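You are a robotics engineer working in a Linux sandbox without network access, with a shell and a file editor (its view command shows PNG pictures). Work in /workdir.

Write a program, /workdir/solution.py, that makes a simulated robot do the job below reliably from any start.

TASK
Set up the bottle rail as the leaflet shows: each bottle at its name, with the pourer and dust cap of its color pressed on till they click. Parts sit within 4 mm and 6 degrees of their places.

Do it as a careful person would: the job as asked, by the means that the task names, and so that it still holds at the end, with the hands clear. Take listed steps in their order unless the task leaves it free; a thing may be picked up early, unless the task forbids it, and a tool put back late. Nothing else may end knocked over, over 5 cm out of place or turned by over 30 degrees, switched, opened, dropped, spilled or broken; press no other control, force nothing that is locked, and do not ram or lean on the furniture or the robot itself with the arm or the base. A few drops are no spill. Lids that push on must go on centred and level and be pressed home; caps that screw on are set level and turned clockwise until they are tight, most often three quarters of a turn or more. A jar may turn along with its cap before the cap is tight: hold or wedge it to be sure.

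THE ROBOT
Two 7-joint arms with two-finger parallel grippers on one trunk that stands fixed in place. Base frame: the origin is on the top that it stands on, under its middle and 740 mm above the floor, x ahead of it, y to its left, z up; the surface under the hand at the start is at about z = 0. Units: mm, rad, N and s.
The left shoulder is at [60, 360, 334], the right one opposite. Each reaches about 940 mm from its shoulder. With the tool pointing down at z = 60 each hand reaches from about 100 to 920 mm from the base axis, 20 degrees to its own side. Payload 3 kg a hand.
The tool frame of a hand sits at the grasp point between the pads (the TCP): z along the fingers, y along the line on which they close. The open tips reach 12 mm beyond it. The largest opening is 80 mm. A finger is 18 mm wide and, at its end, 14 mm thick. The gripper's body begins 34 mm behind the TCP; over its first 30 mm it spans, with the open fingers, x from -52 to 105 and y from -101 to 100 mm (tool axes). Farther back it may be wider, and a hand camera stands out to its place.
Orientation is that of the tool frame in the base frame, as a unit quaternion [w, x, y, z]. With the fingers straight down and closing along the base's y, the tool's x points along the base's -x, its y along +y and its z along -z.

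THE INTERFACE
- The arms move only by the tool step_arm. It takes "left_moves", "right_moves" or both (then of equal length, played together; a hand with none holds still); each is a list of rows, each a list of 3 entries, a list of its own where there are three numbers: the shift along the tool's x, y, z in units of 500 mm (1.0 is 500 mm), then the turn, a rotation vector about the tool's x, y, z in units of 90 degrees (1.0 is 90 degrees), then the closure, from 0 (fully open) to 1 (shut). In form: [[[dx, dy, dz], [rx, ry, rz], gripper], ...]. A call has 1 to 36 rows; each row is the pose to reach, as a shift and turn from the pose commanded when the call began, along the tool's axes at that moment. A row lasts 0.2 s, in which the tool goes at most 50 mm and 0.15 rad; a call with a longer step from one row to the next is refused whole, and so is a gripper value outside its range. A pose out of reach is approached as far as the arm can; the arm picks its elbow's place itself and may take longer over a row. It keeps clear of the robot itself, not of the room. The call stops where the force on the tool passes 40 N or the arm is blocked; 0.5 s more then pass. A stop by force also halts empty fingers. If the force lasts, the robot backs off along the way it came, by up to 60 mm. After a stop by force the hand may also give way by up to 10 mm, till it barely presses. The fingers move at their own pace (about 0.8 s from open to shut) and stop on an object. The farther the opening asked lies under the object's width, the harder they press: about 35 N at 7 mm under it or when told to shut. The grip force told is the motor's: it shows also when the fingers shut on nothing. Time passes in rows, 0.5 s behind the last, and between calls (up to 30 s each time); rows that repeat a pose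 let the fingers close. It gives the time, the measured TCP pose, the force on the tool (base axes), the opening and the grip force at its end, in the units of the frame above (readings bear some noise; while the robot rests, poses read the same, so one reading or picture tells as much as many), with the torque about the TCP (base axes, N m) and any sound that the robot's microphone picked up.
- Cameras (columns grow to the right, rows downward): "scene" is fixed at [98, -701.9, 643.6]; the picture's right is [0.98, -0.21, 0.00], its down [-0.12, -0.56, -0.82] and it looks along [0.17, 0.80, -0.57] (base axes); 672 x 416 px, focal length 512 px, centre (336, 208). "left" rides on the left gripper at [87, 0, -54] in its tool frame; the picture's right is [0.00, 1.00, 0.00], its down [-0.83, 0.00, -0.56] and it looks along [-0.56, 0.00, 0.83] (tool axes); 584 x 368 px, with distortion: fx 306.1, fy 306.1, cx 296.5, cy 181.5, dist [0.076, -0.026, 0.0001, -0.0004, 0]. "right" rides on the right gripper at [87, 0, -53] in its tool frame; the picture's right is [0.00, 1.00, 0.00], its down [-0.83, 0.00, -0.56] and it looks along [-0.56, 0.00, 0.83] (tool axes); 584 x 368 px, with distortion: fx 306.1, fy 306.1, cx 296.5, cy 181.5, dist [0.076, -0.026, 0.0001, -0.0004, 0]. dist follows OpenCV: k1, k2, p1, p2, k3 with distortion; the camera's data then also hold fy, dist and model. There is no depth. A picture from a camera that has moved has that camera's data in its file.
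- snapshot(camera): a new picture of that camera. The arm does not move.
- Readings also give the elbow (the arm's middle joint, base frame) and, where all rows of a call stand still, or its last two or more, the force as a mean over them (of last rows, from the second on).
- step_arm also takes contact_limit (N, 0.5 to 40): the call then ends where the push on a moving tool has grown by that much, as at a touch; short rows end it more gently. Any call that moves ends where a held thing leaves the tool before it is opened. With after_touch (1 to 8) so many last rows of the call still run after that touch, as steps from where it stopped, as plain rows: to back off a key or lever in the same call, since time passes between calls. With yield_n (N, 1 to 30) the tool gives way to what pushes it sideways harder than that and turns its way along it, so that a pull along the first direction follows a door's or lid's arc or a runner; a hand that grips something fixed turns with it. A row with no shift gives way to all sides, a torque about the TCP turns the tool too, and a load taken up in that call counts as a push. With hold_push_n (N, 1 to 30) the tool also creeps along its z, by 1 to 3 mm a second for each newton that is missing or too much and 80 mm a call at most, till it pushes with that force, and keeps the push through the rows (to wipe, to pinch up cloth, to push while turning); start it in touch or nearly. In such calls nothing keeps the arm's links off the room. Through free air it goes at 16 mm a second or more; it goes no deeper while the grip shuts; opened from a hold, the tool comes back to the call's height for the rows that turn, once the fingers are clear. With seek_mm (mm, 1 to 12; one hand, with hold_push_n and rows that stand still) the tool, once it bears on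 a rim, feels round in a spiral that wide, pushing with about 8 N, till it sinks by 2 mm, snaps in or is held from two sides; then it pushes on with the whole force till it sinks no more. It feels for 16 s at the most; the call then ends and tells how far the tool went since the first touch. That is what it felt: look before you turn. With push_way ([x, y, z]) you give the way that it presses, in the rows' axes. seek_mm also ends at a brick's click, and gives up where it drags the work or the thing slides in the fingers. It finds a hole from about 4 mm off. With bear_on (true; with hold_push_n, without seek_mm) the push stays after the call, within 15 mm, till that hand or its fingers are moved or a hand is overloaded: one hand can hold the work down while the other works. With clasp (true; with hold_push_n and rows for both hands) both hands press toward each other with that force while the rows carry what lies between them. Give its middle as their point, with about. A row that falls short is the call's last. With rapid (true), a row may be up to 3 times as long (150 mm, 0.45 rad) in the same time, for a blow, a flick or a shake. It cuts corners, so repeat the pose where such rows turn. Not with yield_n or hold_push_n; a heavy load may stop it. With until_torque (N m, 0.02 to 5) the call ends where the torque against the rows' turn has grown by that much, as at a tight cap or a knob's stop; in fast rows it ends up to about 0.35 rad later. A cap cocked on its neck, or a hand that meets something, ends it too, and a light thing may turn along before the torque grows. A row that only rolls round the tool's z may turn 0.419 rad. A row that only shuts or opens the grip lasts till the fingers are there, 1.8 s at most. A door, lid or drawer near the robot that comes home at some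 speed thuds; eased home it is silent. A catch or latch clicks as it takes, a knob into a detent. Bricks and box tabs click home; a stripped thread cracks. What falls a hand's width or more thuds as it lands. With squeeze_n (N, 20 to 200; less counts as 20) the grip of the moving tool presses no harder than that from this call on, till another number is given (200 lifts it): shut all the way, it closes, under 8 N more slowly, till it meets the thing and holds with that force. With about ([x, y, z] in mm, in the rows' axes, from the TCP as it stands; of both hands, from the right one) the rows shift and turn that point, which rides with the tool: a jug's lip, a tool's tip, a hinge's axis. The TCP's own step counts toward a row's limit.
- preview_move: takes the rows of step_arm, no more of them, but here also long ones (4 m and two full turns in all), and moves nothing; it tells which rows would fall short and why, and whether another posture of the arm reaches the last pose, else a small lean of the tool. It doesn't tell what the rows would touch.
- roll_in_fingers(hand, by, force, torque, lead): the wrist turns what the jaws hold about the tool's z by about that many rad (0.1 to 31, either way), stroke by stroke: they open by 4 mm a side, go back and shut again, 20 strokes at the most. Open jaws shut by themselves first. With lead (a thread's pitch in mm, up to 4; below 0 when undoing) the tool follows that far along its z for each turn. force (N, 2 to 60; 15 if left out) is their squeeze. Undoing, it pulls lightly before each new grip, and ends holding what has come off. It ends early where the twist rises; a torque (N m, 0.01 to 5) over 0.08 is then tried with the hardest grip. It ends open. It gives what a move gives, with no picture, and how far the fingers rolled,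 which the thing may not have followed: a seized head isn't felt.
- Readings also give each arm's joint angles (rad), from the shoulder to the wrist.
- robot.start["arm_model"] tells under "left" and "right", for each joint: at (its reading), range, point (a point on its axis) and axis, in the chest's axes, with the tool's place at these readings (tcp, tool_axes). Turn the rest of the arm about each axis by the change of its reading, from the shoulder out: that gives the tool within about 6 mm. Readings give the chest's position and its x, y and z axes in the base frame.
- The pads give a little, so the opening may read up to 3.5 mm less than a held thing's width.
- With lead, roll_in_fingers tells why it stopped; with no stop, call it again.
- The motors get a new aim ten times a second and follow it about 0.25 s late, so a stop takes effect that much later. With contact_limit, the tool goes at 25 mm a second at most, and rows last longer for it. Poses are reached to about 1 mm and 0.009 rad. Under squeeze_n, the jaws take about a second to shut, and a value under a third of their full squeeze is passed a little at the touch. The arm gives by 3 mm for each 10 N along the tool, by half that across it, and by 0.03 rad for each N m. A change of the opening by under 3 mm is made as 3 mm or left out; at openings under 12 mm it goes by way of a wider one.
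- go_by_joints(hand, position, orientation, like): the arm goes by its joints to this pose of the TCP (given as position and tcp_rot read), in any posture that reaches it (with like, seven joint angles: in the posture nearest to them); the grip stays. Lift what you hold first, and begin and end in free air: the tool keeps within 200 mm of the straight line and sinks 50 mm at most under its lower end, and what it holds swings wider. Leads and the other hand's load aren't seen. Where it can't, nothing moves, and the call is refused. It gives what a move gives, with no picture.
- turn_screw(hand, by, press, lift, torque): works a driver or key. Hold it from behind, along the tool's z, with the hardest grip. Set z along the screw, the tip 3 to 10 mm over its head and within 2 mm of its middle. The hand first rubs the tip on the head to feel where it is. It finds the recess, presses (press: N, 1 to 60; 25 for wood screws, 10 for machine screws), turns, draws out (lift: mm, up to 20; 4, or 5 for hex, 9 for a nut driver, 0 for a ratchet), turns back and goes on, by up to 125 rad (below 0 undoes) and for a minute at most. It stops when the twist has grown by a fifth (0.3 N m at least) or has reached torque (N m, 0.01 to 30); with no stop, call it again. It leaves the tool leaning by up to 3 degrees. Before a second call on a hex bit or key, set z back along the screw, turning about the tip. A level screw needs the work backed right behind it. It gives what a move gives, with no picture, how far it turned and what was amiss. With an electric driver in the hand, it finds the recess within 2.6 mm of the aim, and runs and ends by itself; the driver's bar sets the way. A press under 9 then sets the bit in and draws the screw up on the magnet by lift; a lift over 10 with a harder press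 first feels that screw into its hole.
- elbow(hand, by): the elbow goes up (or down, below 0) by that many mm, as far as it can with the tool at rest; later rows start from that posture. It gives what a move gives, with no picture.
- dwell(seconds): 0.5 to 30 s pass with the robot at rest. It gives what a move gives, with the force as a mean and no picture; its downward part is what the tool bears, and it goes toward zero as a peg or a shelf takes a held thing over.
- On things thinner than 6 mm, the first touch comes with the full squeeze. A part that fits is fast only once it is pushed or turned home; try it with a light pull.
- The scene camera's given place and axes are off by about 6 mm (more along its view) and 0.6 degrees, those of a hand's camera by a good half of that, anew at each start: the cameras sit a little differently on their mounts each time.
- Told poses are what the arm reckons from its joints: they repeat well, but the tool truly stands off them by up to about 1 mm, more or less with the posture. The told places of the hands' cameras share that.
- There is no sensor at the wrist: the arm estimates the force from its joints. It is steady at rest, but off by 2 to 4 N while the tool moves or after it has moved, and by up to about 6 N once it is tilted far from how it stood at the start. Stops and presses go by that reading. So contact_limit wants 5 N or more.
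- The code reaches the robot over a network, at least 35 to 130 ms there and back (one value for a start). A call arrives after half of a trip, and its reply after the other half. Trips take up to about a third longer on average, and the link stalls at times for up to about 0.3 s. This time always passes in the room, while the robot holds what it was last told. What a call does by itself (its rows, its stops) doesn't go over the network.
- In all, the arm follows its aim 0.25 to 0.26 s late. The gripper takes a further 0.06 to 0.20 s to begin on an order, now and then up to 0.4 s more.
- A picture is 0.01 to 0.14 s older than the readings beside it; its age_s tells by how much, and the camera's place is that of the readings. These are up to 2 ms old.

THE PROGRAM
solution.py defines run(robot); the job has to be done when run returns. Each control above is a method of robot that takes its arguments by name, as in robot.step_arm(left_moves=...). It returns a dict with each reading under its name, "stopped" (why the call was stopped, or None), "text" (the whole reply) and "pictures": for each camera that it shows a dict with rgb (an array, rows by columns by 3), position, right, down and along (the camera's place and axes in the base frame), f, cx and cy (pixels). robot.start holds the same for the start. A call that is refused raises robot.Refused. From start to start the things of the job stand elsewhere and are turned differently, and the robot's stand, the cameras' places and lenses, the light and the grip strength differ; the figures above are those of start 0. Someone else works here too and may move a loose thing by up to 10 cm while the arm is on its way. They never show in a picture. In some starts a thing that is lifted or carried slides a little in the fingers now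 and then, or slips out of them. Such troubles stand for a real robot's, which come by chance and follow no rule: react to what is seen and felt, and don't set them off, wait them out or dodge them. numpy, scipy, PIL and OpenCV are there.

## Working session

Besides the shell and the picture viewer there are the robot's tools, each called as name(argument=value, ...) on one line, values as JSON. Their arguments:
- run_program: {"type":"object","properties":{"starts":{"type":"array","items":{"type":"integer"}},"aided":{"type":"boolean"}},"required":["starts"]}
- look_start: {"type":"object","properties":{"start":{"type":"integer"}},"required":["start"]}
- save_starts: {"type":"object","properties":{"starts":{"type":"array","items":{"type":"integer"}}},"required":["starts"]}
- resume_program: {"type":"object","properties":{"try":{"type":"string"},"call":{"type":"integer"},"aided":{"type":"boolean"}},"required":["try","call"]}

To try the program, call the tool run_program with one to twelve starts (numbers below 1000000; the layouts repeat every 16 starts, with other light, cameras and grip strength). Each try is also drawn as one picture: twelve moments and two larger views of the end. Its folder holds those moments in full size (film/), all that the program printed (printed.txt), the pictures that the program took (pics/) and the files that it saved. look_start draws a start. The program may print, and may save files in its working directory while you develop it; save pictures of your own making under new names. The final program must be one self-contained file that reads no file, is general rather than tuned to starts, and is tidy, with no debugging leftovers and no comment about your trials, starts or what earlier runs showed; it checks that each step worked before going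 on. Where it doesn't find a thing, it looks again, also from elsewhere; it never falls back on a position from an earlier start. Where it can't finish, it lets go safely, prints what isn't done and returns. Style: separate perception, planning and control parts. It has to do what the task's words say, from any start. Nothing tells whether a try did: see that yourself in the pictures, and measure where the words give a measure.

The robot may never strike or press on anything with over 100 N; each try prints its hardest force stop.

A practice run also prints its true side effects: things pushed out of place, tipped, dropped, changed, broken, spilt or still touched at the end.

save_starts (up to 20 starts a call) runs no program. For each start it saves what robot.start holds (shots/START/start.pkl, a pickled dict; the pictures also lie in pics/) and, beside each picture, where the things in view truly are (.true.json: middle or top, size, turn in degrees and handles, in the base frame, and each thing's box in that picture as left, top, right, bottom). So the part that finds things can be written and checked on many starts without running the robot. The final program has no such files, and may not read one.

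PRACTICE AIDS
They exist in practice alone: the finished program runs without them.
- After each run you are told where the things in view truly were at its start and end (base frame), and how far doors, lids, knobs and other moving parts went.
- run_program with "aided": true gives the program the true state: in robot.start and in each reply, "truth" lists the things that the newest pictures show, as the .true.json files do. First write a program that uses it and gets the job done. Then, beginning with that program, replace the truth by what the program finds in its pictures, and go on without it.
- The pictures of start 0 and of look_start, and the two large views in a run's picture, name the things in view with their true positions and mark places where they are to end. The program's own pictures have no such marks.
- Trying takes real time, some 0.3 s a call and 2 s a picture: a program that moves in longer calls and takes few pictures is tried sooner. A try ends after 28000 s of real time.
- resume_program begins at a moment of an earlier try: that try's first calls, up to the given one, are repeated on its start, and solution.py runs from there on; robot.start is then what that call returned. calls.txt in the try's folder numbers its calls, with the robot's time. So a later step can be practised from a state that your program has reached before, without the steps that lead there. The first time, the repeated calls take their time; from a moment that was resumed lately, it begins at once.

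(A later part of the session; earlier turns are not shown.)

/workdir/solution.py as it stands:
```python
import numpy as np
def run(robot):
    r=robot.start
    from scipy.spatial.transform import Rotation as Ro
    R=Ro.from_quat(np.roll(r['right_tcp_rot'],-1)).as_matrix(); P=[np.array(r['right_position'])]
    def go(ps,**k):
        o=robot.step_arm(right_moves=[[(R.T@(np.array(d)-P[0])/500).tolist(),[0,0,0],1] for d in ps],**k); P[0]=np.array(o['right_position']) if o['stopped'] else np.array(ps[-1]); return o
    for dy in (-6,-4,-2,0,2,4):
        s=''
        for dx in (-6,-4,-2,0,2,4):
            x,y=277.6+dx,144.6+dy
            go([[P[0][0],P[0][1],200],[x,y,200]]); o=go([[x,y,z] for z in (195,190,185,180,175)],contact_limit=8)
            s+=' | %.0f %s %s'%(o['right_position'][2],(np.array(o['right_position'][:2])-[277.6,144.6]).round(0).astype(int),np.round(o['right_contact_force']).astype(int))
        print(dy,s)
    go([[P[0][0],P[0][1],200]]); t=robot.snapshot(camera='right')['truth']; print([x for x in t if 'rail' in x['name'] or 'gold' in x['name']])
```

```bash
cd /workdir && ls && cat build.sh && wc -l src/*.py
```

```text
build.sh
pics
runs
shots
solution.py
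src
src_v1
src_v2
start0
tmp
#!/bin/bash
# usage: build.sh [dev]
cd /workdir
python3 - "$1" <<'P'
import sys
def head(t): return '# '+'='*86+'\n# '+t+'\n# '+'='*86+'\n\n'
r=lambda f:open('src/'+f+'.py').read().strip('\n')
def sec(t,*fs):
    b='\n\n\n'.join(map(r,fs)); return head(t)+('\n' if b.startswith(('class','def','@')) else '')+b
s='\n\n\n'.join([r('p1_common'),sec('Perception','see1','see2','see3','see4'),sec('Planning','kin','obst','plan'),sec('Control','ctl','job')])+'\n'
if sys.argv[1]=='dev': s+=open('tmp/dev.py').read()
open('solution.py','w').write(s); compile(s,'s','exec')
P
  180 src/ctl.py
  460 src/job.py
  131 src/kin.py
   45 src/obst.py
  302 src/p1_common.py
  364 src/plan.py
  186 src/see1.py
   22 src/see2.py
  231 src/see3.py
   95 src/see4.py
 2016 total
```

```bash
cd /workdir && cat src/p1_common.py src/see1.py
```

```text
"""Sets up the bottle rail: the bottles into their wells, then the pourers, then the dust caps.

The file has four parts:
  shapes      the known sizes of the things, and the record of where they are
  perception  finds and measures the things in the pictures of the hand cameras
  planning    kinematics, clearances, and the choice of grasps and paths
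  control     moves the arms, checks each step and runs the job

Units are mm, rad, N and s; places are in the base frame unless said otherwise.
"""
import copy
from collections import Counter, defaultdict
from contextlib import suppress
from dataclasses import dataclass, field, replace
from functools import cached_property
from itertools import product, takewhile

import cv2
import numpy as np
from scipy.ndimage import map_coordinates
from scipy.sparse.csgraph import dijkstra
from scipy.spatial import cKDTree
from scipy.spatial.transform import Rotation

# ======================================================================================
# Shapes
# ======================================================================================

COLOURS = ("blue", "yellow", "red", "green")
UP = np.array([0.0, 0.0, 1.0])

RAIL_SIZE = (304.0, 84.0, 50.0)
WELL_OFFSETS = (-111.0, -37.0, 37.0, 111.0)
WELL_RADIUS = 27.5
BLOCK_SIZE = (204.0, 48.0, 28.0)
LEAFLET_SIZE = (420.0, 193.0, 265.0)
LABEL = (50.5, 93.3)
CAP_WIDTH, CAP_BORE = 14.8, 10.8
RIM_HEIGHT, RIM_RADII = 154.8, (10.8, 13.3)

# Opposite corners of the boxes that enclose the hand's body, and a finger from its face on.
HAND_BOXES = (
    ((-21, -103, -100), (21, 103, -34)), ((-32, -45, -108), (32, 45, -72)),
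    ((-53, -18, -76), (-21, 18, -36)), ((21, -6, -98), (80, 6, -58)), ((72, -17, -75), (111, 17, -34)),
)
FINGER_BOXES = (
    ((-9, 0, -6), (9, 14, 10)), ((-6, 0, 10), (6, 14, 12)),
    ((-10, 7, -18), (10, 21, -6)), ((-11, 12, -34), (11, 27, -18)),
)
# Straight edges of a finger pad, from the middle of its face: start, end, points to measure.
PAD_EDGES = (
    ((8.7, 0.8, 9.56), (8.7, 7.8, 9.56), 10),
    ((8.42, 9.35, 8.0), (8.42, 9.4, -5.0), 20),
    ((8.0, 8.22, -5.44), (-8.0, 8.22, -5.44), 16),
    ((-8.7, 0.6, -5.44), (-8.7, 7.4, -5.44), 10),
    ((-8.7, -0.1, -5.2), (-8.7, -0.17, -1.0), 8),
)


def unit(vector):
    return vector / np.linalg.norm(vector, axis=-1, keepdims=True)


def turn_y(angle):
    c, s = np.cos(angle), np.sin(angle)
    zero, one = np.zeros_like(c), np.ones_like(c)
    return np.stack([c, zero, s, zero, one, zero, -s, zero, c], -1).reshape(np.shape(c) + (3, 3))


def turn_z(angle):
    c, s = np.cos(angle), np.sin(angle)
    zero, one = np.zeros_like(c), np.ones_like(c)
    return np.stack([c, -s, zero, s, c, zero, zero, zero, one], -1).reshape(np.shape(c) + (3, 3))


def turn_by(rotation_vector):
    return Rotation.from_rotvec(rotation_vector).as_matrix()


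def turn_between(a, b):
    """The least rotation that takes the direction a to the direction b."""
    normal = np.cross(a, b) + [0.0, 1e-12, 0.0]
    sine = np.linalg.norm(normal, axis=-1, keepdims=True)
    return turn_by(normal / sine * np.arctan2(sine, (a * b).sum(axis=-1, keepdims=True)))


def angle_between(a, b):
    return float(np.arccos(np.clip(a @ b, -1.0, 1.0)))


def direction(azimuth, elevation=0.0):
    flat = np.cos(elevation)
    return np.array([flat * np.cos(azimuth), flat * np.sin(azimuth), np.sin(elevation)])


def lattice(*steps):
    return np.stack(np.meshgrid(*steps, indexing="ij"), -1).reshape(-1, len(steps))


def circle(centre, radius, count):
    angles = np.arange(count) * 2 * np.pi / count
    return centre + radius * np.c_[np.cos(angles), np.sin(angles), np.zeros(count)]


def box_corners(box):
    return lattice(*np.transpose(box))


def box_surface(size, spacing):
    """Points on the top and the sides of a box that stands on the origin."""
    points = lattice(*(np.linspace(-1, 1, int(length / spacing) + 2) for length in size))
    outer = (np.abs(points[:, :2]).max(axis=1) == 1) | (points[:, 2] == 1)
    return (points[outer] + UP) * size / 2


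def finger_boxes(opening):
    """Boxes that enclose the two fingers, in the tool's axes."""
    boxes = np.array(FINGER_BOXES, float) + [0, opening / 2, 0]
    return np.concatenate([boxes, np.sort(boxes * [1, -1, 1], axis=1)])


@dataclass(frozen=True)
class Pose:
    position: np.ndarray
    rotation: np.ndarray

    def shifted(self, shift):
        return Pose(self.position + shift, self.rotation)

    def to_base(self, points):
        return np.asarray(points, float) @ self.rotation.T + self.position

    def to_local(self, points):
        return (np.asarray(points, float) - self.position) @ self.rotation

    def carry(self, local):
        """The pose in the base frame of what has that pose in this one's axes."""
        return Pose(self.to_base(local.position), self.rotation @ local.rotation)

    def relative(self, other):
        """The other pose in this one's axes."""
        return Pose(self.to_local(other.position), self.rotation.T @ other.rotation)

    def towards(self, other, share):
        """The pose that share of the straight way to the other one."""
        turn = Rotation.from_matrix(self.rotation.T @ other.rotation).as_rotvec()
        return Pose(self.position + share * (other.position - self.position),
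                    self.rotation @ turn_by(share * turn))

    def gap(self, other):
        """Distance and angle to the other pose."""
        return (float(np.linalg.norm(other.position - self.position)),
                float(Rotation.from_matrix(self.rotation.T @ other.rotation).magnitude()))


ORIGIN = Pose(np.zeros(3), np.eye(3))


def tool_rotation(azimuth, lean=0.0):
    """The tool pointing down, then leant to point along the azimuth.

    The camera rides on the side opposite the azimuth: low for a lean above 0, high below 0.
    """
    return turn_z(azimuth) @ turn_y(np.pi - np.asarray(lean, float))


@dataclass(frozen=True)
class Shape:
    """A turned part, along its axis from the end that is lowest in the finished rail.

    bands   convex pieces: what shows them, and their profile as (height, radius) pairs
    middle  the height of the middle of its coloured piece
    rests   the ways it stands or lies: the axis' elevation, and how high the middle then is
    patch   the least and the most area that its colour covers in a view
    seat    the height in the part below it at which it sits, and how deep it goes on or in
    """
    bands: tuple
    middle: float
    rests: tuple
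    patch: tuple
    seat: tuple

    @property
    def length(self):
        return self.bands[-1][1][-1][0]

    @cached_property
    def rings(self):
        """For each band, points on the rings of its profile."""
        return [np.concatenate([circle(height * UP, radius, 40) for height, radius in profile])
                for _, profile in self.bands]

    def radius_at(self, height):
        return np.max([np.interp(height, *np.transpose(profile), left=0, right=0)
                       for _, profile in self.bands], axis=0)


STANDING = np.pi / 2
SHAPES = {
    "bottle": Shape(
        bands=((None, ((0, 26), (108, 26), (127, 14))), (None, ((127, 14), (155, 14)))),
        middle=72.0, rests=((STANDING, 72.0),), patch=(150, 5000), seat=(8.0, 42.0)),
    "pourer": Shape(
        bands=(("dark", ((0, 6.5), (3.6, 7.3), (21, 7.6))),
               *(("dark", ((rib - 1.6, 7.3), (rib - 0.3, 9.4), (rib + 0.3, 9.4), (rib + 1.6, 7.3)))
                 for rib in (5.2, 10.3, 15.4)),
               ("colour", ((21, 14.8), (33.5, 14.8), (36.5, 6))),
               (None, ((36.5, 4.4), (69.5, 3.1)))),
        middle=28.0, rests=((STANDING, 35.0), (0.37, 16.5), (-0.03, 14.8), (-0.33, 16.3)),
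        patch=(200, 1300), seat=(134.0, 21.0)),
    "cap": Shape(
        bands=(("colour", ((0, 9.2), (3.2, 9.2))),
               ("colour", ((3.2, 8.1), (27, 6.9), (30, 5.8), (31.5, 3.6)))),
        middle=15.5, rests=((STANDING, 15.5), (-0.07, 8.0)), patch=(120, 900), seat=(42.0, 27.5)),
}
BELOW = {"pourer": "bottle", "cap": "pourer"}


@dataclass(frozen=True)
class Part:
    """A bottle, pourer or cap. Its pose has z along its axis; score tells how well it was seen."""
    kind: str
    colour: str
    pose: Pose
    score: float = 0.0

    @property
    def name(self):
        return f"{self.colour} {self.kind}"

    @property
    def shape(self):
        return SHAPES[self.kind]

    @property
    def axis(self):
        return self.pose.rotation[:, 2]

    @property
    def middle(self):
        return self.point(self.shape.middle)

    @property
    def azimuth(self):
        return float(np.arctan2(self.axis[1], self.axis[0]))

    @property
    def standing(self):
        return self.axis[2] > 0.9

    def point(self, height):
        return self.pose.position + height * self.axis

    def at(self, pose):
        return replace(self, pose=pose)

    def surface(self):
        heights = np.linspace(0, self.shape.length, 24)
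        rings = [circle(height * UP, radius, int(6 + radius / 2))
                 for height, radius in zip(heights, self.shape.radius_at(heights))]
        return self.pose.to_base(np.concatenate(rings))


def resting(kind, colour, middle, azimuth, elevation):
    rotation = turn_z(azimuth) @ turn_y(STANDING - elevation)
    return Part(kind, colour, Pose(middle - SHAPES[kind].middle * rotation[:, 2], rotation))


@dataclass
class Scene:
    """Where the things are, as far as they have been seen."""
    rail: Pose = None
    plates: list = None
    block: Pose = None
    leaflet: Pose = None
    parts: dict = field(default_factory=dict)

    def with_part(self, part):
        return replace(self, parts={**self.parts, part.name: part})

    def without(self, part):
        return replace(self, parts={name: other for name, other in self.parts.items() if name != part.name})

    def seat(self, part):
        """Where the part's lower end belongs."""
        height = part.shape.seat[0]
        if part.kind == "bottle":
            return self.rail.to_base([WELL_OFFSETS[self.plates.index(part.colour)], 0.0, height])
        return self.parts[f"{part.colour} {BELOW[part.kind]}"].point(height)

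    def surface(self):
        """Points all over the things."""
        points = [part.surface() for part in self.parts.values()]
        if self.rail:
            points.append(self.rail.to_base(box_surface(RAIL_SIZE, 10)))
        if self.block:
            points.append(self.block.to_base(box_surface(BLOCK_SIZE, 7)))
        if self.leaflet:
            sheets = lattice(np.linspace(-0.5, 0.5, 31), np.linspace(-0.5, 0.5, 45), [0.0])
            sheets[:, 2] = 1 - 2 * np.abs(sheets[:, 1])
            points.append(self.leaflet.to_base(sheets * LEAFLET_SIZE))
        return points
EDGE_BIAS = 0.25


class Picture:
    """One picture of a hand camera, with the camera's pose and maps of what its pixels show."""

    def __init__(self, shot, camera, tool, opening):
        self.rgb = np.asarray(shot["rgb"], np.float32)
        self.camera, self.tool, self.opening = camera, tool, opening
        self.focal = np.array([shot["f"], shot.get("fy", shot["f"])])
        self.centre = np.array([shot["cx"], shot["cy"]])
        self.distortion = np.array(shot.get("dist", np.zeros(5)), float)

    def seen_from(self, camera, tool):
        """The same picture with other poses of the camera and the tool."""
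        other = copy.copy(self)
        other.maps = self.maps
        other.camera, other.tool = camera, tool
        return other

    def behind(self, parts):
        """The same picture with what these parts cover marked as hidden."""
        other = copy.copy(self)
        covered = self.mask([part.surface() for part in parts], 2)
        other.maps = {**self.maps, "open": self.maps["open"] * ~covered}
        return other

    def project(self, points):
        local = self.camera.to_local(points)
        flat = np.clip(local[..., :2] / np.maximum(local[..., 2:], 1.0), -5.0, 5.0)
        k1, k2, p1, p2 = self.distortion[:4]
        square = np.minimum((flat ** 2).sum(axis=-1, keepdims=True), 1.6)
        bent = flat * (1 + k1 * square + k2 * square ** 2 + 2 * (flat @ [[p2], [p1]]))
        return (bent + square * [p2, p1]) * self.focal + self.centre

    def on_plane(self, pixels, height):
        """Where the rays through the pixels meet the level plane at that height."""
        flat = ((np.asarray(pixels, float) - self.centre) / self.focal).reshape(-1, 1, 2)
        flat = cv2.undistortPoints(flat, np.eye(3), self.distortion)[:, 0]
        rays = np.c_[flat, np.ones(len(flat))] @ self.camera.rotation.T
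        lengths = (height - self.camera.position[2]) / np.minimum(rays[:, 2:], -1e-3)
        return (self.camera.position + lengths * rays).reshape(np.shape(pixels)[:-1] + (3,))

    def sample(self, name, pixels, outside=0.0):
        """A map's values at the pixels."""
        pixels = np.asarray(pixels, np.float32)
        return map_coordinates(self.maps[name], [pixels[..., 1], pixels[..., 0]], order=1,
                               cval=outside)

    def shows(self, points):
        """Which of the points are in the picture and not behind a finger."""
        return self.sample("open", self.project(points)) > 0.99

    def mask(self, solids, margin=0):
        """The pixels that convex solids, given by their corners, cover."""
        covered = np.zeros(self.rgb.shape[:2], np.uint8)
        for corners in solids:
            hull = cv2.convexHull(np.round(self.project(corners)).astype(np.int32))
            cv2.fillConvexPoly(covered, hull, 1)
        return cv2.dilate(covered, np.ones((2 * margin + 1,) * 2, np.uint8)) > 0

    @cached_property
    def maps(self):
        """Each colour's map is about 1 on a part of that colour and 0 or less elsewhere."""
        red, green, blue = cv2.GaussianBlur(self.rgb, (0, 0), 0.6).transpose(2, 0, 1)
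        total = red + green + blue + 60
        maps = {
            "green": (green - np.maximum(red, blue)) / total / 0.17,
            "blue": (blue - red) / total / 0.18,
            "red": ((red - 2 * green + blue) / total - 0.06) / 0.26,
            "yellow": (np.minimum(2 * green - red - blue, red - blue) / total - 0.04) / 0.15,
            "dark": (150 - np.maximum(red, np.maximum(green, blue))) / 100,
            "bright": (total - 60) / 400,
            "pale": 1 - (np.abs(red - green) + np.abs(green - blue)) / total / 0.24,
        }
        maps["yellow"] -= 2 * cv2.dilate(np.maximum(maps["green"], 0), np.ones((5, 5)))
        fingers = [self.tool.to_base(box_corners(box)) for box in finger_boxes(self.opening)]
        maps["open"] = (~self.mask(fingers, 1)).astype(np.float32)
        return maps


@dataclass
class Edge:
    """Points of a thing's outline in its own axes, and the map that falls there, going outward."""
    points: np.ndarray
    tangents: np.ndarray
    inside: np.ndarray
    shown_by: str
    on_finger: bool = False


def straight_edge(start, end, inside, shown_by, count, **options):
    points = np.linspace(start, end, count + 2)[1:-1]
    tangents = np.tile(unit(np.subtract(end, start)), (count, 1))
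    return Edge(points, tangents, np.array(inside, float), shown_by, **options)


def round_edge(centre, radius, shown_by, count, hole=False, **options):
    points = circle(centre, radius, count)
    inside = 2 * points - centre if hole else np.array(centre, float)
    return Edge(points, np.cross(UP, points - centre) / radius, inside, shown_by, **options)


def edge_pixels(picture, pose, edge):
    """Where an edge lies in the picture: its pixels, and the directions along it and outward."""
    pixels = picture.project(pose.to_base(edge.points))
    along = unit(picture.project(pose.to_base(edge.points + 0.1 * edge.tangents)) - pixels + 1e-9)
    normals = along[:, ::-1] * [1.0, -1.0]
    outward = ((pixels - picture.project(pose.to_base(edge.inside))) * normals).sum(axis=1)
    return pixels, along, normals * np.where(outward < 0, -1.0, 1.0)[:, None]


def best_shift(picture, pose, outline, shifts, blur):
    """The one of the shifts that puts the outline on the most edges, give or take blur pixels."""
    scores = np.zeros(len(shifts))
    for edge in outline:
        normals = edge_pixels(picture, pose, edge)[2][::2]
        pixels = picture.project(pose.to_base(edge.points[::2]) + shifts[:, None])
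        inner, outer = (picture.sample(edge.shown_by, pixels + side * normals, np.nan) for side in (-blur, blur))
        scores += np.nansum((inner - outer).clip(-0.4, 0.4), axis=1)
    return shifts[scores.argmax()]


def match_edge(picture, pose, edge, reach):
    """Seeks the edge within reach pixels: its points, their normals, pixels and weights."""
    pixels, along, normals = edge_pixels(picture, pose, edge)
    steps = np.arange(-reach - 1.5, reach + 1.6, 0.5)
    probes = pixels[:, None] + steps[:, None] * normals[:, None]
    values = sum(picture.sample(edge.shown_by, probes + side * along[:, None], np.nan)
                 for side in (-0.7, 0.7)) / 2
    if not edge.on_finger:
        values[picture.sample("open", probes) < 0.99] = np.nan
    fall = values[:, :-4] - values[:, 4:]
    in_view = np.isfinite(fall[:, fall.shape[1] // 2])
    fall = np.nan_to_num(fall)
    steps = steps[2:-2]
    peaks = (fall[:, 1:-1] >= fall[:, :-2]) & (fall[:, 1:-1] >= fall[:, 2:])
    best = (peaks * fall[:, 1:-1] / (1 + (steps[1:-1] / (reach + 1)) ** 2)).argmax(axis=1) + 1
    before, at, after = (fall[np.arange(len(fall)), best + k] for k in (-1, 0, 1))
    offsets = steps[best] + np.clip(0.25 * (after - before) / (2 * at - before - after + 1e-6), -0.5, 0.5)
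    weights = np.clip(at / 0.2 - 0.25, 0, 1) * (at >= np.maximum(before, after))
    found = pixels + offsets[:, None] * normals
    return edge.points[in_view], normals[in_view], found[in_view], weights[in_view]


@dataclass
class Fit:
    pose: Pose
    support: float
    points: int


def fit_outline(pictures, place, outline, spread, reaches):
    """Finds the values for which the thing's outline, at the pose place(values), lies on edges.

    The values start from zero and are held to it loosely, by their spread. One more is added,
    for the pixels by which all edges may seem to lie too far in or out. The support is the share
    of the outline in view that was met.
    """
    spread = np.r_[spread, EDGE_BIAS]
    values = np.zeros(len(spread))
    for reach in reaches:
        pose, matches = place(values[:-1]), []
        for picture in pictures:
            parts = [match_edge(picture, pose, edge, reach) for edge in outline(pose, picture)]
            if parts:
                matches.append((picture, *map(np.concatenate, zip(*parts))))
        if sum(len(match[1]) for match in matches) < 6:
            return Fit(pose, 0.0, 0)
        weights = np.concatenate([match[4] for match in matches])

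        def misses(trial):
            moved = place(trial[:-1])
            return np.concatenate([((picture.project(moved.to_base(points)) - found) * normals).sum(1)
                                   for picture, points, normals, found, _ in matches]) + trial[-1]

        miss = misses(values)
        slopes = np.stack([(misses(values + 0.01 * step) - miss) / 0.01 for step in np.diag(spread)], 1)
        step = np.zeros(len(spread))
        for scale in np.geomspace(reach, max(reach / 4, 0.6), 5):
            trust = 0.5 * weights / (1 + ((miss + slopes @ step) / scale) ** 2) ** 2
            step = np.linalg.solve(slopes.T * trust @ slopes + np.eye(len(spread)),
                                   -slopes.T * trust @ miss - values / spread)
        values = values + step * spread
    met = np.minimum(2 * weights, 1) / (1 + (misses(values) / 1.0) ** 2)
    return Fit(place(values[:-1]), float(met.mean()), len(met))
```

```bash
cd /workdir && cat src/job.py
```

```text
# Views that together cover the table: the hand, the camera's place and the place that it looks at.
SURVEY = (
    ("right", (285, -300, 470), (300, -300, 0)),
    ("right", (295, 0, 470), (310, 0, 0)),
    ("right", (385, -150, 495), (540, -110, 0)),
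    ("left", (290, 230, 560), (310, 230, 0)),
    ("left", (390, 315, 540), (540, 290, 0)),
    ("left", (290, 480, 560), (310, 480, 0)),
)
WIDER_SURVEY = (
    ("right", (430, -380, 480), (560, -420, 0)),
    ("right", (330, -150, 450), (140, -130, 0)),
    ("left", (330, 130, 450), (140, 130, 0)),
    ("left", (450, 480, 520), (540, 540, 0)),
)
# The camera's places for looking at the rail: along it, to its side and up.
RAIL_VIEWS = ((0, 190, 330), (0, 110, 380), (-120, 200, 300), (120, 200, 300))
FIXTURE_SUPPORT = {"rail": 0.35, "leaflet": 0.3, "block": 0.34}
PARTS = [(kind, colour) for kind in SHAPES for colour in COLOURS]
MOST_TRIES = 8
TOUCH = 8.0
PRESSES = (18.0, 28.0)
NEAR = 38.0
# The gaps between a held part and its seat at which the camera looks at both.
HIGH_GAP, LOW_GAP = 45.0, 10.0
# Offsets by which a part that does not go in is tried anew: along the camera's view, and across.
NUDGES = ((0, 0), (2.2, 0), (-2.2, 0), (0, 0), (0, 2), (0, -2))


class Job:
    """The job, step by step. One arm works at a time, while the other waits at its home."""

    def __init__(self, robot):
        self.link = Link(robot)
        self.arms = {hand: Arm(self.link, hand) for hand in ("right", "left")}
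        self.stand = stand_surface([arm.kinematics.shoulder for arm in self.arms.values()])
        self.scene = Scene()
        self.seated, self.lost = set(), set()
        self.tries, self.moved_aside = Counter(), Counter()
        self.failed_grasps = defaultdict(list)

    # ---- Sharing the room

    def other(self, arm):
        return next(other for other in self.arms.values() if other is not arm)

    def planner(self, arm, other_at_home=True):
        other = self.other(arm)
        surface = other.kinematics.surface(other.HOME if other_at_home else other.joints)
        return Planner(arm.kinematics, arm.joints, self.scene, np.vstack([self.stand, surface]), arm.held, arm.barred)

    def get_clear(self, arm):
        """Backs the hand off till it has room for a joint move."""
        for _ in range(6):
            step = self.planner(arm).way_clear(arm.aim)
            if not step or not arm.step([step]):
                break

    def go_home(self, arm):
        if not arm.at_home:
            waypoints = self.planner(arm, other_at_home=False).joint_way(arm.HOME)
            if not waypoints:
                self.get_clear(arm)
                waypoints = self.planner(arm, other_at_home=False).joint_way(arm.HOME)
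            if not waypoints:
                raise Mishap(f"the {arm.hand} arm has no free way home")
            arm.travel(waypoints)

    def travel(self, arm, visit):
        """Brings the arm to the outer end of the visit's way in."""
        self.go_home(self.other(arm))
        arm.travel(visit.waypoints)

    # ---- Looking

    def view(self, eye, target, arms=None, azimuths=AZIMUTHS[::3]):
        """Pictures of the target from that place: one, or none if no arm gets its camera there."""
        eye, target = np.array(eye, float), np.array(target, float)
        for arm in arms or sorted(self.arms.values(), key=lambda arm: -eye[1] * arm.kinematics.shoulder[1]):
            visit = self.planner(arm).plan_pose([viewing_pose(eye, target, azimuth, arm.mount) for azimuth in azimuths])
            if visit:
                self.travel(arm, visit)
                arm.set_opening(arm.FULL_OPENING)
                return [arm.look()]
        return []

    def survey(self, views):
        return [picture for hand, eye, target in views
                for picture in self.view(eye, target, [self.arms[hand]], (0.0, np.pi))]

    def rail_views(self, height):
        """Pictures of the rail at that height, one place after another, from the near side first."""
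        for (along, aside, rise), side in product(RAIL_VIEWS, (1, -1)):
            rail = self.scene.rail
            side *= np.sign(rail.rotation[:2, 1] @ [-1, -1])
            yield from self.view(rail.to_base([along, side * aside, rise]), rail.to_base(height * UP))

    def find_fixtures(self, pictures):
        fits = {name: find_fixture(pictures, name) for name in FIXTURE_SUPPORT}
        poses = {name: fit.pose for name, fit in fits.items() if fit.support > FIXTURE_SUPPORT[name]}
        self.scene = replace(self.scene, **poses)
        return len(poses) == len(fits)

    def note(self, found):
        self.scene = replace(self.scene, parts={**self.scene.parts, **found})
        self.lost -= set(found)

    def loose(self):
        return [(kind, colour) for kind, colour in PARTS if f"{colour} {kind}" not in self.seated]

    def read_rail(self, pictures):
        """Looks at the rail from its sides, till it is measured from near and its names are read."""
        for picture in self.rail_views(30):
            fit = measure_rail([picture], self.scene.rail)
            if fit.support > FIXTURE_SUPPORT["rail"]:
                pictures = pictures + [picture]
                self.scene = replace(self.scene, rail=fit.pose, plates=read_plates(pictures, fit.pose))
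                if self.scene.plates:
                    return
        raise Mishap("the names on the rail could not be read")

    def get_to_know_the_table(self):
        for arm in self.arms.values():
            arm.move(arm.aim.shifted([-30.0, 0.0, max(420 - arm.aim.position[2], 0.0)]))
        pictures = self.survey(SURVEY)
        if not self.find_fixtures(pictures):
            pictures += self.survey(WIDER_SURVEY)
            self.find_fixtures(pictures)
        if self.scene.rail is None or self.scene.leaflet is None:
            raise Mishap("the rail or the leaflet was not found")
        self.lost = {f"{colour} {kind}" for kind, colour in PARTS}
        self.note(find_parts(pictures, self.scene, PARTS))
        if self.lost:
            self.note(find_parts(pictures + self.survey(WIDER_SURVEY), self.scene, PARTS))
        self.read_rail(pictures)

    def search(self, kind, colour):
        """Looks for a loose part: round its last known place, then all over the table."""
        name = f"{colour} {kind}"
        last = self.scene.parts.get(name)
        views = [(eye, target) for _, eye, target in SURVEY + WIDER_SURVEY]
        if last:
            spot = last.middle * [1, 1, 0]
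            views.sort(key=lambda view: np.linalg.norm(view[1] - spot))
            views[:0] = [(spot + offset, spot) for offset in ((40, 0, 440), (0, -130, 420), (0, 130, 420))]
        for eye, target in views:
            found = find_parts(self.view(eye, target), self.scene, [(kind, colour)])
            if found and found[name].score > (SEEN + SEEN_WELL) / 2:
                self.note(found)
                return
        self.tries[name] += MOST_TRIES // 2
        raise Mishap(f"the {name} is nowhere to be seen")

    def inspect(self, kind):
        """Looks the rail over. Parts of that kind that are not at their places count as lost again."""
        doubted = [part for part in self.scene.parts.values() if part.kind == kind and part.name in self.seated]
        for picture in self.rail_views(170) if doubted else ():
            doubted = [part for part in doubted if measure_seated([picture], part).score < SEEN]
            if not doubted:
                return True
        for part in doubted:
            print(f"The {part.name} is not seen at its place.")
            self.seated.remove(part.name)
            self.lost.add(part.name)
        return not doubted

    # ---- Taking

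    def choose(self, parts):
        """The arm, part and visit to go on with, and whether the part is only to be moved aside."""
        best, limit = None, np.inf
        parts = sorted(parts, key=lambda part: self.tries[part.name])
        planners = {arm: self.planner(arm) for arm in sorted(self.arms.values(), key=lambda arm: arm.at_home)}
        for aside, arm, part in product((False, True), planners, parts):
            cost = 0.5 * arm.at_home + 0.3 * self.tries[part.name] + aside * (3.0 + 2 * self.moved_aside[part.name])
            if limit > max(cost + 0.5, 1.3) and not (aside and part.standing and part.kind == "pourer"):
                plan = planners[arm].plan_grab if aside else planners[arm].plan_take
                failed = [grasp for grasp, place in self.failed_grasps[arm, part.name]
                          if np.linalg.norm(place - part.middle) < 15]
                visit = plan(part, limit - cost, failed)
                if visit:
                    best, limit = (arm, part, visit, aside), cost + visit.cost
        return best

    def sight(self, arm, part):
        """Looks at a part from over it, and notes where it and its neighbours are."""
        found = find_parts([arm.look()], self.scene, self.loose(), within=170)
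        self.note({name: seen for name, seen in found.items() if seen.score > SEEN_WELL or name == part.name})
        if part.name not in found:
            self.lost.add(part.name)
            raise Mishap(f"the {part.name} is not where it was")
        return found[part.name]

    def refit(self, arm, visit, planned, seen):
        """The visit fitted to where the part is now seen."""
        distance, angle = visit.grasp.pose(planned).gap(visit.grasp.pose(seen))
        fitted = self.planner(arm).later(arm.joints, self.scene.without(seen)).taking(seen, visit.grasp)
        if distance > 15 or angle > 0.3 or angle_between(planned.axis, seen.axis) > 0.3 or not np.isfinite(fitted.cost):
            raise Mishap(f"the {seen.name} lies otherwise than planned")
        return replace(fitted, way_out=fitted.way_out[:len(visit.way_out)])

    def take(self, arm, part, visit):
        """Takes the part and lifts it. Returns it as it lay."""
        self.travel(arm, visit)
        arm.set_opening(visit.opening)
        arm.move(visit.way_in[0])
        seen = self.sight(arm, part)
        visit = self.refit(arm, visit, part, seen)
        try:
            arm.move(backed_off(visit.goal, NEAR))
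            picture = arm.look()
            part = fit_resting([picture], seen, reaches_for(picture, seen, 5))
            if part.score < SEEN or np.linalg.norm(part.middle - seen.middle) > 5:
                self.lost.add(part.name)
                raise Mishap(f"the {part.name} has moved")
            visit = self.refit(arm, visit, seen, part)
            arm.set_opening(visit.opening)
            arm.move(backed_off(visit.goal, NEAR - 8))
            if arm.feel_to(visit.goal, TOUCH) > 3:
                raise Mishap(f"the fingers met something before the {part.name}")
            arm.take_hold(part)
        except Mishap:
            arm.set_opening(visit.opening)
            arm.move(visit.way_in[0])
            raise
        self.scene = self.scene.without(part)
        arm.move(visit.way_out[0], visit.way_out[-1])
        return part

    def put_down(self, arm, visit):
        self.travel(arm, visit)
        arm.move(visit.way_in[0], visit.goal.shifted(30 * UP))
        arm.feel_to(visit.goal, TOUCH)
        self.scene = self.scene.with_part(arm.carried)
        arm.let_go(visit.opening)
        arm.move(visit.way_out[-1])

    def move_aside(self, arm, as_it_lay):
        """Puts the held part down where it can be taken in the way that its seat asks for."""
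        carrier = self.planner(arm)
        moved = plan_move_aside(as_it_lay, carrier, [self.planner(taker) for taker in self.arms.values()])
        self.moved_aside[as_it_lay.name] += 1
        if not moved:
            raise Mishap(f"there is no better place for the {as_it_lay.name}")
        self.put_down(arm, carrier.plan_put_down(moved))

    # ---- Seating

    def seating_pose(self, arm):
        return seated_pose(arm.held, self.scene.seat(arm.held), arm.aim.rotation)

    def check_seat(self, arm, pictures, known):
        """Takes over from the pictures where the thing stands that is to receive the held part."""
        held = arm.held
        if held.kind == "bottle":
            fit = measure_rail([picture.behind(known.parts.values()) for picture in pictures], known.rail)
            if fit.support > SEEN_WELL and fit.points > 40:
                self.scene = replace(known, rail=fit.pose)
        else:
            below = measure_seated(pictures, known.parts[f"{held.colour} {BELOW[held.kind]}"])
            if below.score > (SEEN + SEEN_WELL) / 2:
                self.scene = known.with_part(below)

    def bring_over_seat(self, arm):
        """Carries the held part high over its seat. Returns the visit that puts it on."""
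        for _ in range(3):
            visit = self.planner(arm).plan_place()
            if not visit:
                break
            self.travel(arm, visit)
            arm.held = measure_held(arm.look(), arm.held)
            if visit.goal.gap(self.seating_pose(arm))[1] < 0.15:
                return visit
        raise Mishap(f"the {arm.held.name} cannot be put on as it is held")

    def line_up(self, arm, visit, gaps):
        """Lowers the held part upright to just over its seat, with a look at each gap.

        Returns the tool's pose for seating it, or None if it has turned too far in the fingers.
        """
        known, pictures, goal = self.scene, [], self.seating_pose(arm)
        for gap in (*gaps, LOW_GAP, LOW_GAP):
            above = goal.shifted((arm.held.shape.seat[1] + gap) * UP)
            arm.move(above.shifted(max(arm.aim.position[2] - above.position[2], 0.0) * UP), above)
            picture = arm.look()
            arm.held = measure_held(picture, arm.held)
            pictures.append(picture.behind([arm.carried]))
            self.check_seat(arm, pictures, known)
            before, goal = goal, self.seating_pose(arm)
            if visit.goal.gap(goal)[1] > 0.2:
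                return None
            distance, angle = before.gap(goal)
            if gap == LOW_GAP and distance < 4 and angle < 0.06:
                break
        return goal

    def enter(self, arm, goal):
        """Lowers the held part gently into or over its seat. Returns whether it went."""
        held, depth = arm.held, arm.held.shape.seat[1]
        arm.move(goal.shifted((depth + LOW_GAP) * UP))
        if held.kind == "cap":
            arm.feel_to(goal.shifted((depth - 8) * UP), TOUCH)
            seen = measure_held(arm.look(), held)
            if held.pose.gap(seen.pose)[0] > 4:
                arm.held = seen
                return False
        return arm.feel_to(goal.shifted((-6 if held.kind == "bottle" else 2) * UP), TOUCH) < depth / 2

    def press(self, arm, goal, clicks):
        """Presses the held part down till there are more clicks than these. Returns whether it clicked."""
        for force in PRESSES:
            if self.link.clicks == clicks:
                arm.feel_to(goal.shifted(-10 * UP), force, stride=1.5)
        arm.ease_off()
        return self.link.clicks > clicks

    def take_anew(self, arm, visit):
        """Lets the part settle in its seat and takes it as it then sits. Returns the tool's pose."""
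        held, part = arm.held, self.as_seated(arm.held)
        arm.let_go(visit.opening)
        part = measure_seated([arm.look()], part)
        goal = seated_pose(held, part.pose.position, arm.aim.rotation)
        if part.score < SEEN:
            raise Mishap(f"the {part.name} has not stayed in its seat")
        arm.move(goal)
        arm.take_hold(part)
        return goal

    def push_home(self, arm, visit, goal):
        """Puts the held part on its seat, with a click unless it is a bottle. Returns whether it is home."""
        clicks = self.link.clicks
        if not self.enter(arm, goal):
            return False
        return (arm.held.kind == "bottle" or self.press(arm, goal, clicks)
                or self.press(arm, self.take_anew(arm, visit), clicks))

    def as_seated(self, part):
        return part.at(Pose(self.scene.seat(part), np.eye(3)))

    def seat(self, arm):
        """Puts the held part on its seat, lets go and draws back."""
        goal = None
        for ahead, aside in NUDGES:
            gaps = (LOW_GAP,) if goal else (HIGH_GAP, LOW_GAP)
            if not goal:
                visit = self.bring_over_seat(arm)
            goal = self.line_up(arm, visit, gaps)
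            if goal:
                across = goal.rotation[:, 1]
                if self.push_home(arm, visit, goal.shifted(aside * across + ahead * np.cross(UP, across))):
                    break
            rise = arm.held.shape.seat[1] + LOW_GAP if goal else APPROACH
            arm.move(arm.aim.shifted(max(self.scene.seat(arm.held)[2] + rise - arm.carried.pose.position[2], 0) * UP))
        else:
            raise Mishap(f"the {arm.held.name} does not go home")
        part = self.as_seated(arm.held)
        self.scene = self.scene.with_part(part)
        self.seated.add(part.name)
        arm.let_go(visit.opening)
        arm.move(arm.aim.shifted(30 * UP))
        seen = measure_seated([arm.look()], part)
        if seen.score > SEEN_WELL:
            self.scene = self.scene.with_part(seen)
        arm.move(goal.shifted(visit.way_out[-1].position - visit.goal.position))

    # ---- The steps of the leaflet

    def recover(self, arm, as_it_lay):
        """After a mishap: gets the hand clear and empty, and notes where to seek a dropped part."""
        for _ in range(3):
            try:
                self.get_clear(arm)
                visit = arm.held and self.planner(arm).plan_release(as_it_lay)
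                if visit:
                    self.put_down(arm, visit)
            except Mishap as mishap:
                print(f"Trying again: {mishap}.")
            if not arm.held:
                break
        else:
            raise Stuck(f"the {arm.held.name} cannot be put down")
        if as_it_lay.name not in self.scene.parts:
            last, seated = arm.dropped.middle, self.as_seated(as_it_lay)
            on_seat = np.linalg.norm((last - seated.middle)[:2]) < 5 and last[2] < seated.middle[2] + 30
            below = as_it_lay.at(as_it_lay.pose.shifted((last - as_it_lay.middle) * [1, 1, 0]))
            self.scene = self.scene.with_part(seated if on_seat else below)
            self.lost.add(as_it_lay.name)

    def handle(self, arm, part, visit, aside):
        """Takes a part to its seat, or aside."""
        self.tries[part.name] += 1
        try:
            part = self.take(arm, part, visit)
            if aside:
                self.move_aside(arm, part)
            else:
                self.seat(arm)
                print(f"The {part.name} is in place.")
        except Mishap as mishap:
            print(f"Trying again: {mishap}.")
            self.failed_grasps[arm, part.name].append((visit.grasp, part.middle))
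            self.recover(arm, part)

    def pending(self, kind):
        """The colours whose part of that kind can go on next."""
        return [colour for colour in COLOURS
                if f"{colour} {kind}" not in self.seated and self.tries[f"{colour} {kind}"] < MOST_TRIES
                and (kind == "bottle" or f"{colour} {BELOW[kind]}" in self.seated)]

    def set_next(self, kind):
        names = [f"{colour} {kind}" for colour in self.pending(kind)]
        for colour, name in zip(self.pending(kind), names):
            if name in self.lost:
                self.tries[name] += 1
                self.search(kind, colour)
        choice = self.choose([self.scene.parts[name] for name in names])
        if choice:
            self.handle(*choice)
        else:
            self.tries.update(names * 2)
            self.lost.update(names)
            self.rest()
            raise Mishap(f"no arm can get at the remaining {kind}s")

    def set_all(self, kind):
        for _ in range(MOST_TRIES * (len(COLOURS) + 1)):
            try:
                if self.pending(kind):
                    self.set_next(kind)
                elif self.inspect(kind):
                    return
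            except Mishap as mishap:
                print(f"Trying again: {mishap}.")

    def rest(self):
        for arm in sorted(self.arms.values(), key=lambda arm: arm.at_home):
            self.go_home(arm)

    def give_up(self):
        """Lowers whatever is still held till it rests, and lets go."""
        for arm in self.arms.values():
            with suppress(Mishap):
                for _ in range(3):
                    if arm.held and arm.feel_to(arm.aim.shifted(-170 * UP), TOUCH) > 5:
                        arm.let_go(arm.opening + 15)
                        self.get_clear(arm)


def run(robot):
    job = Job(robot)
    try:
        job.get_to_know_the_table()
        for kind in SHAPES:
            job.set_all(kind)
        job.rest()
    except (Mishap, Stuck) as reason:
        print(f"Stopped: {reason}.")
        job.give_up()
    undone = [f"{colour} {kind}" for kind, colour in job.loose()]
    print(f"Not done: {', '.join(undone)}." if undone else "The bottle rail is set up.")
```

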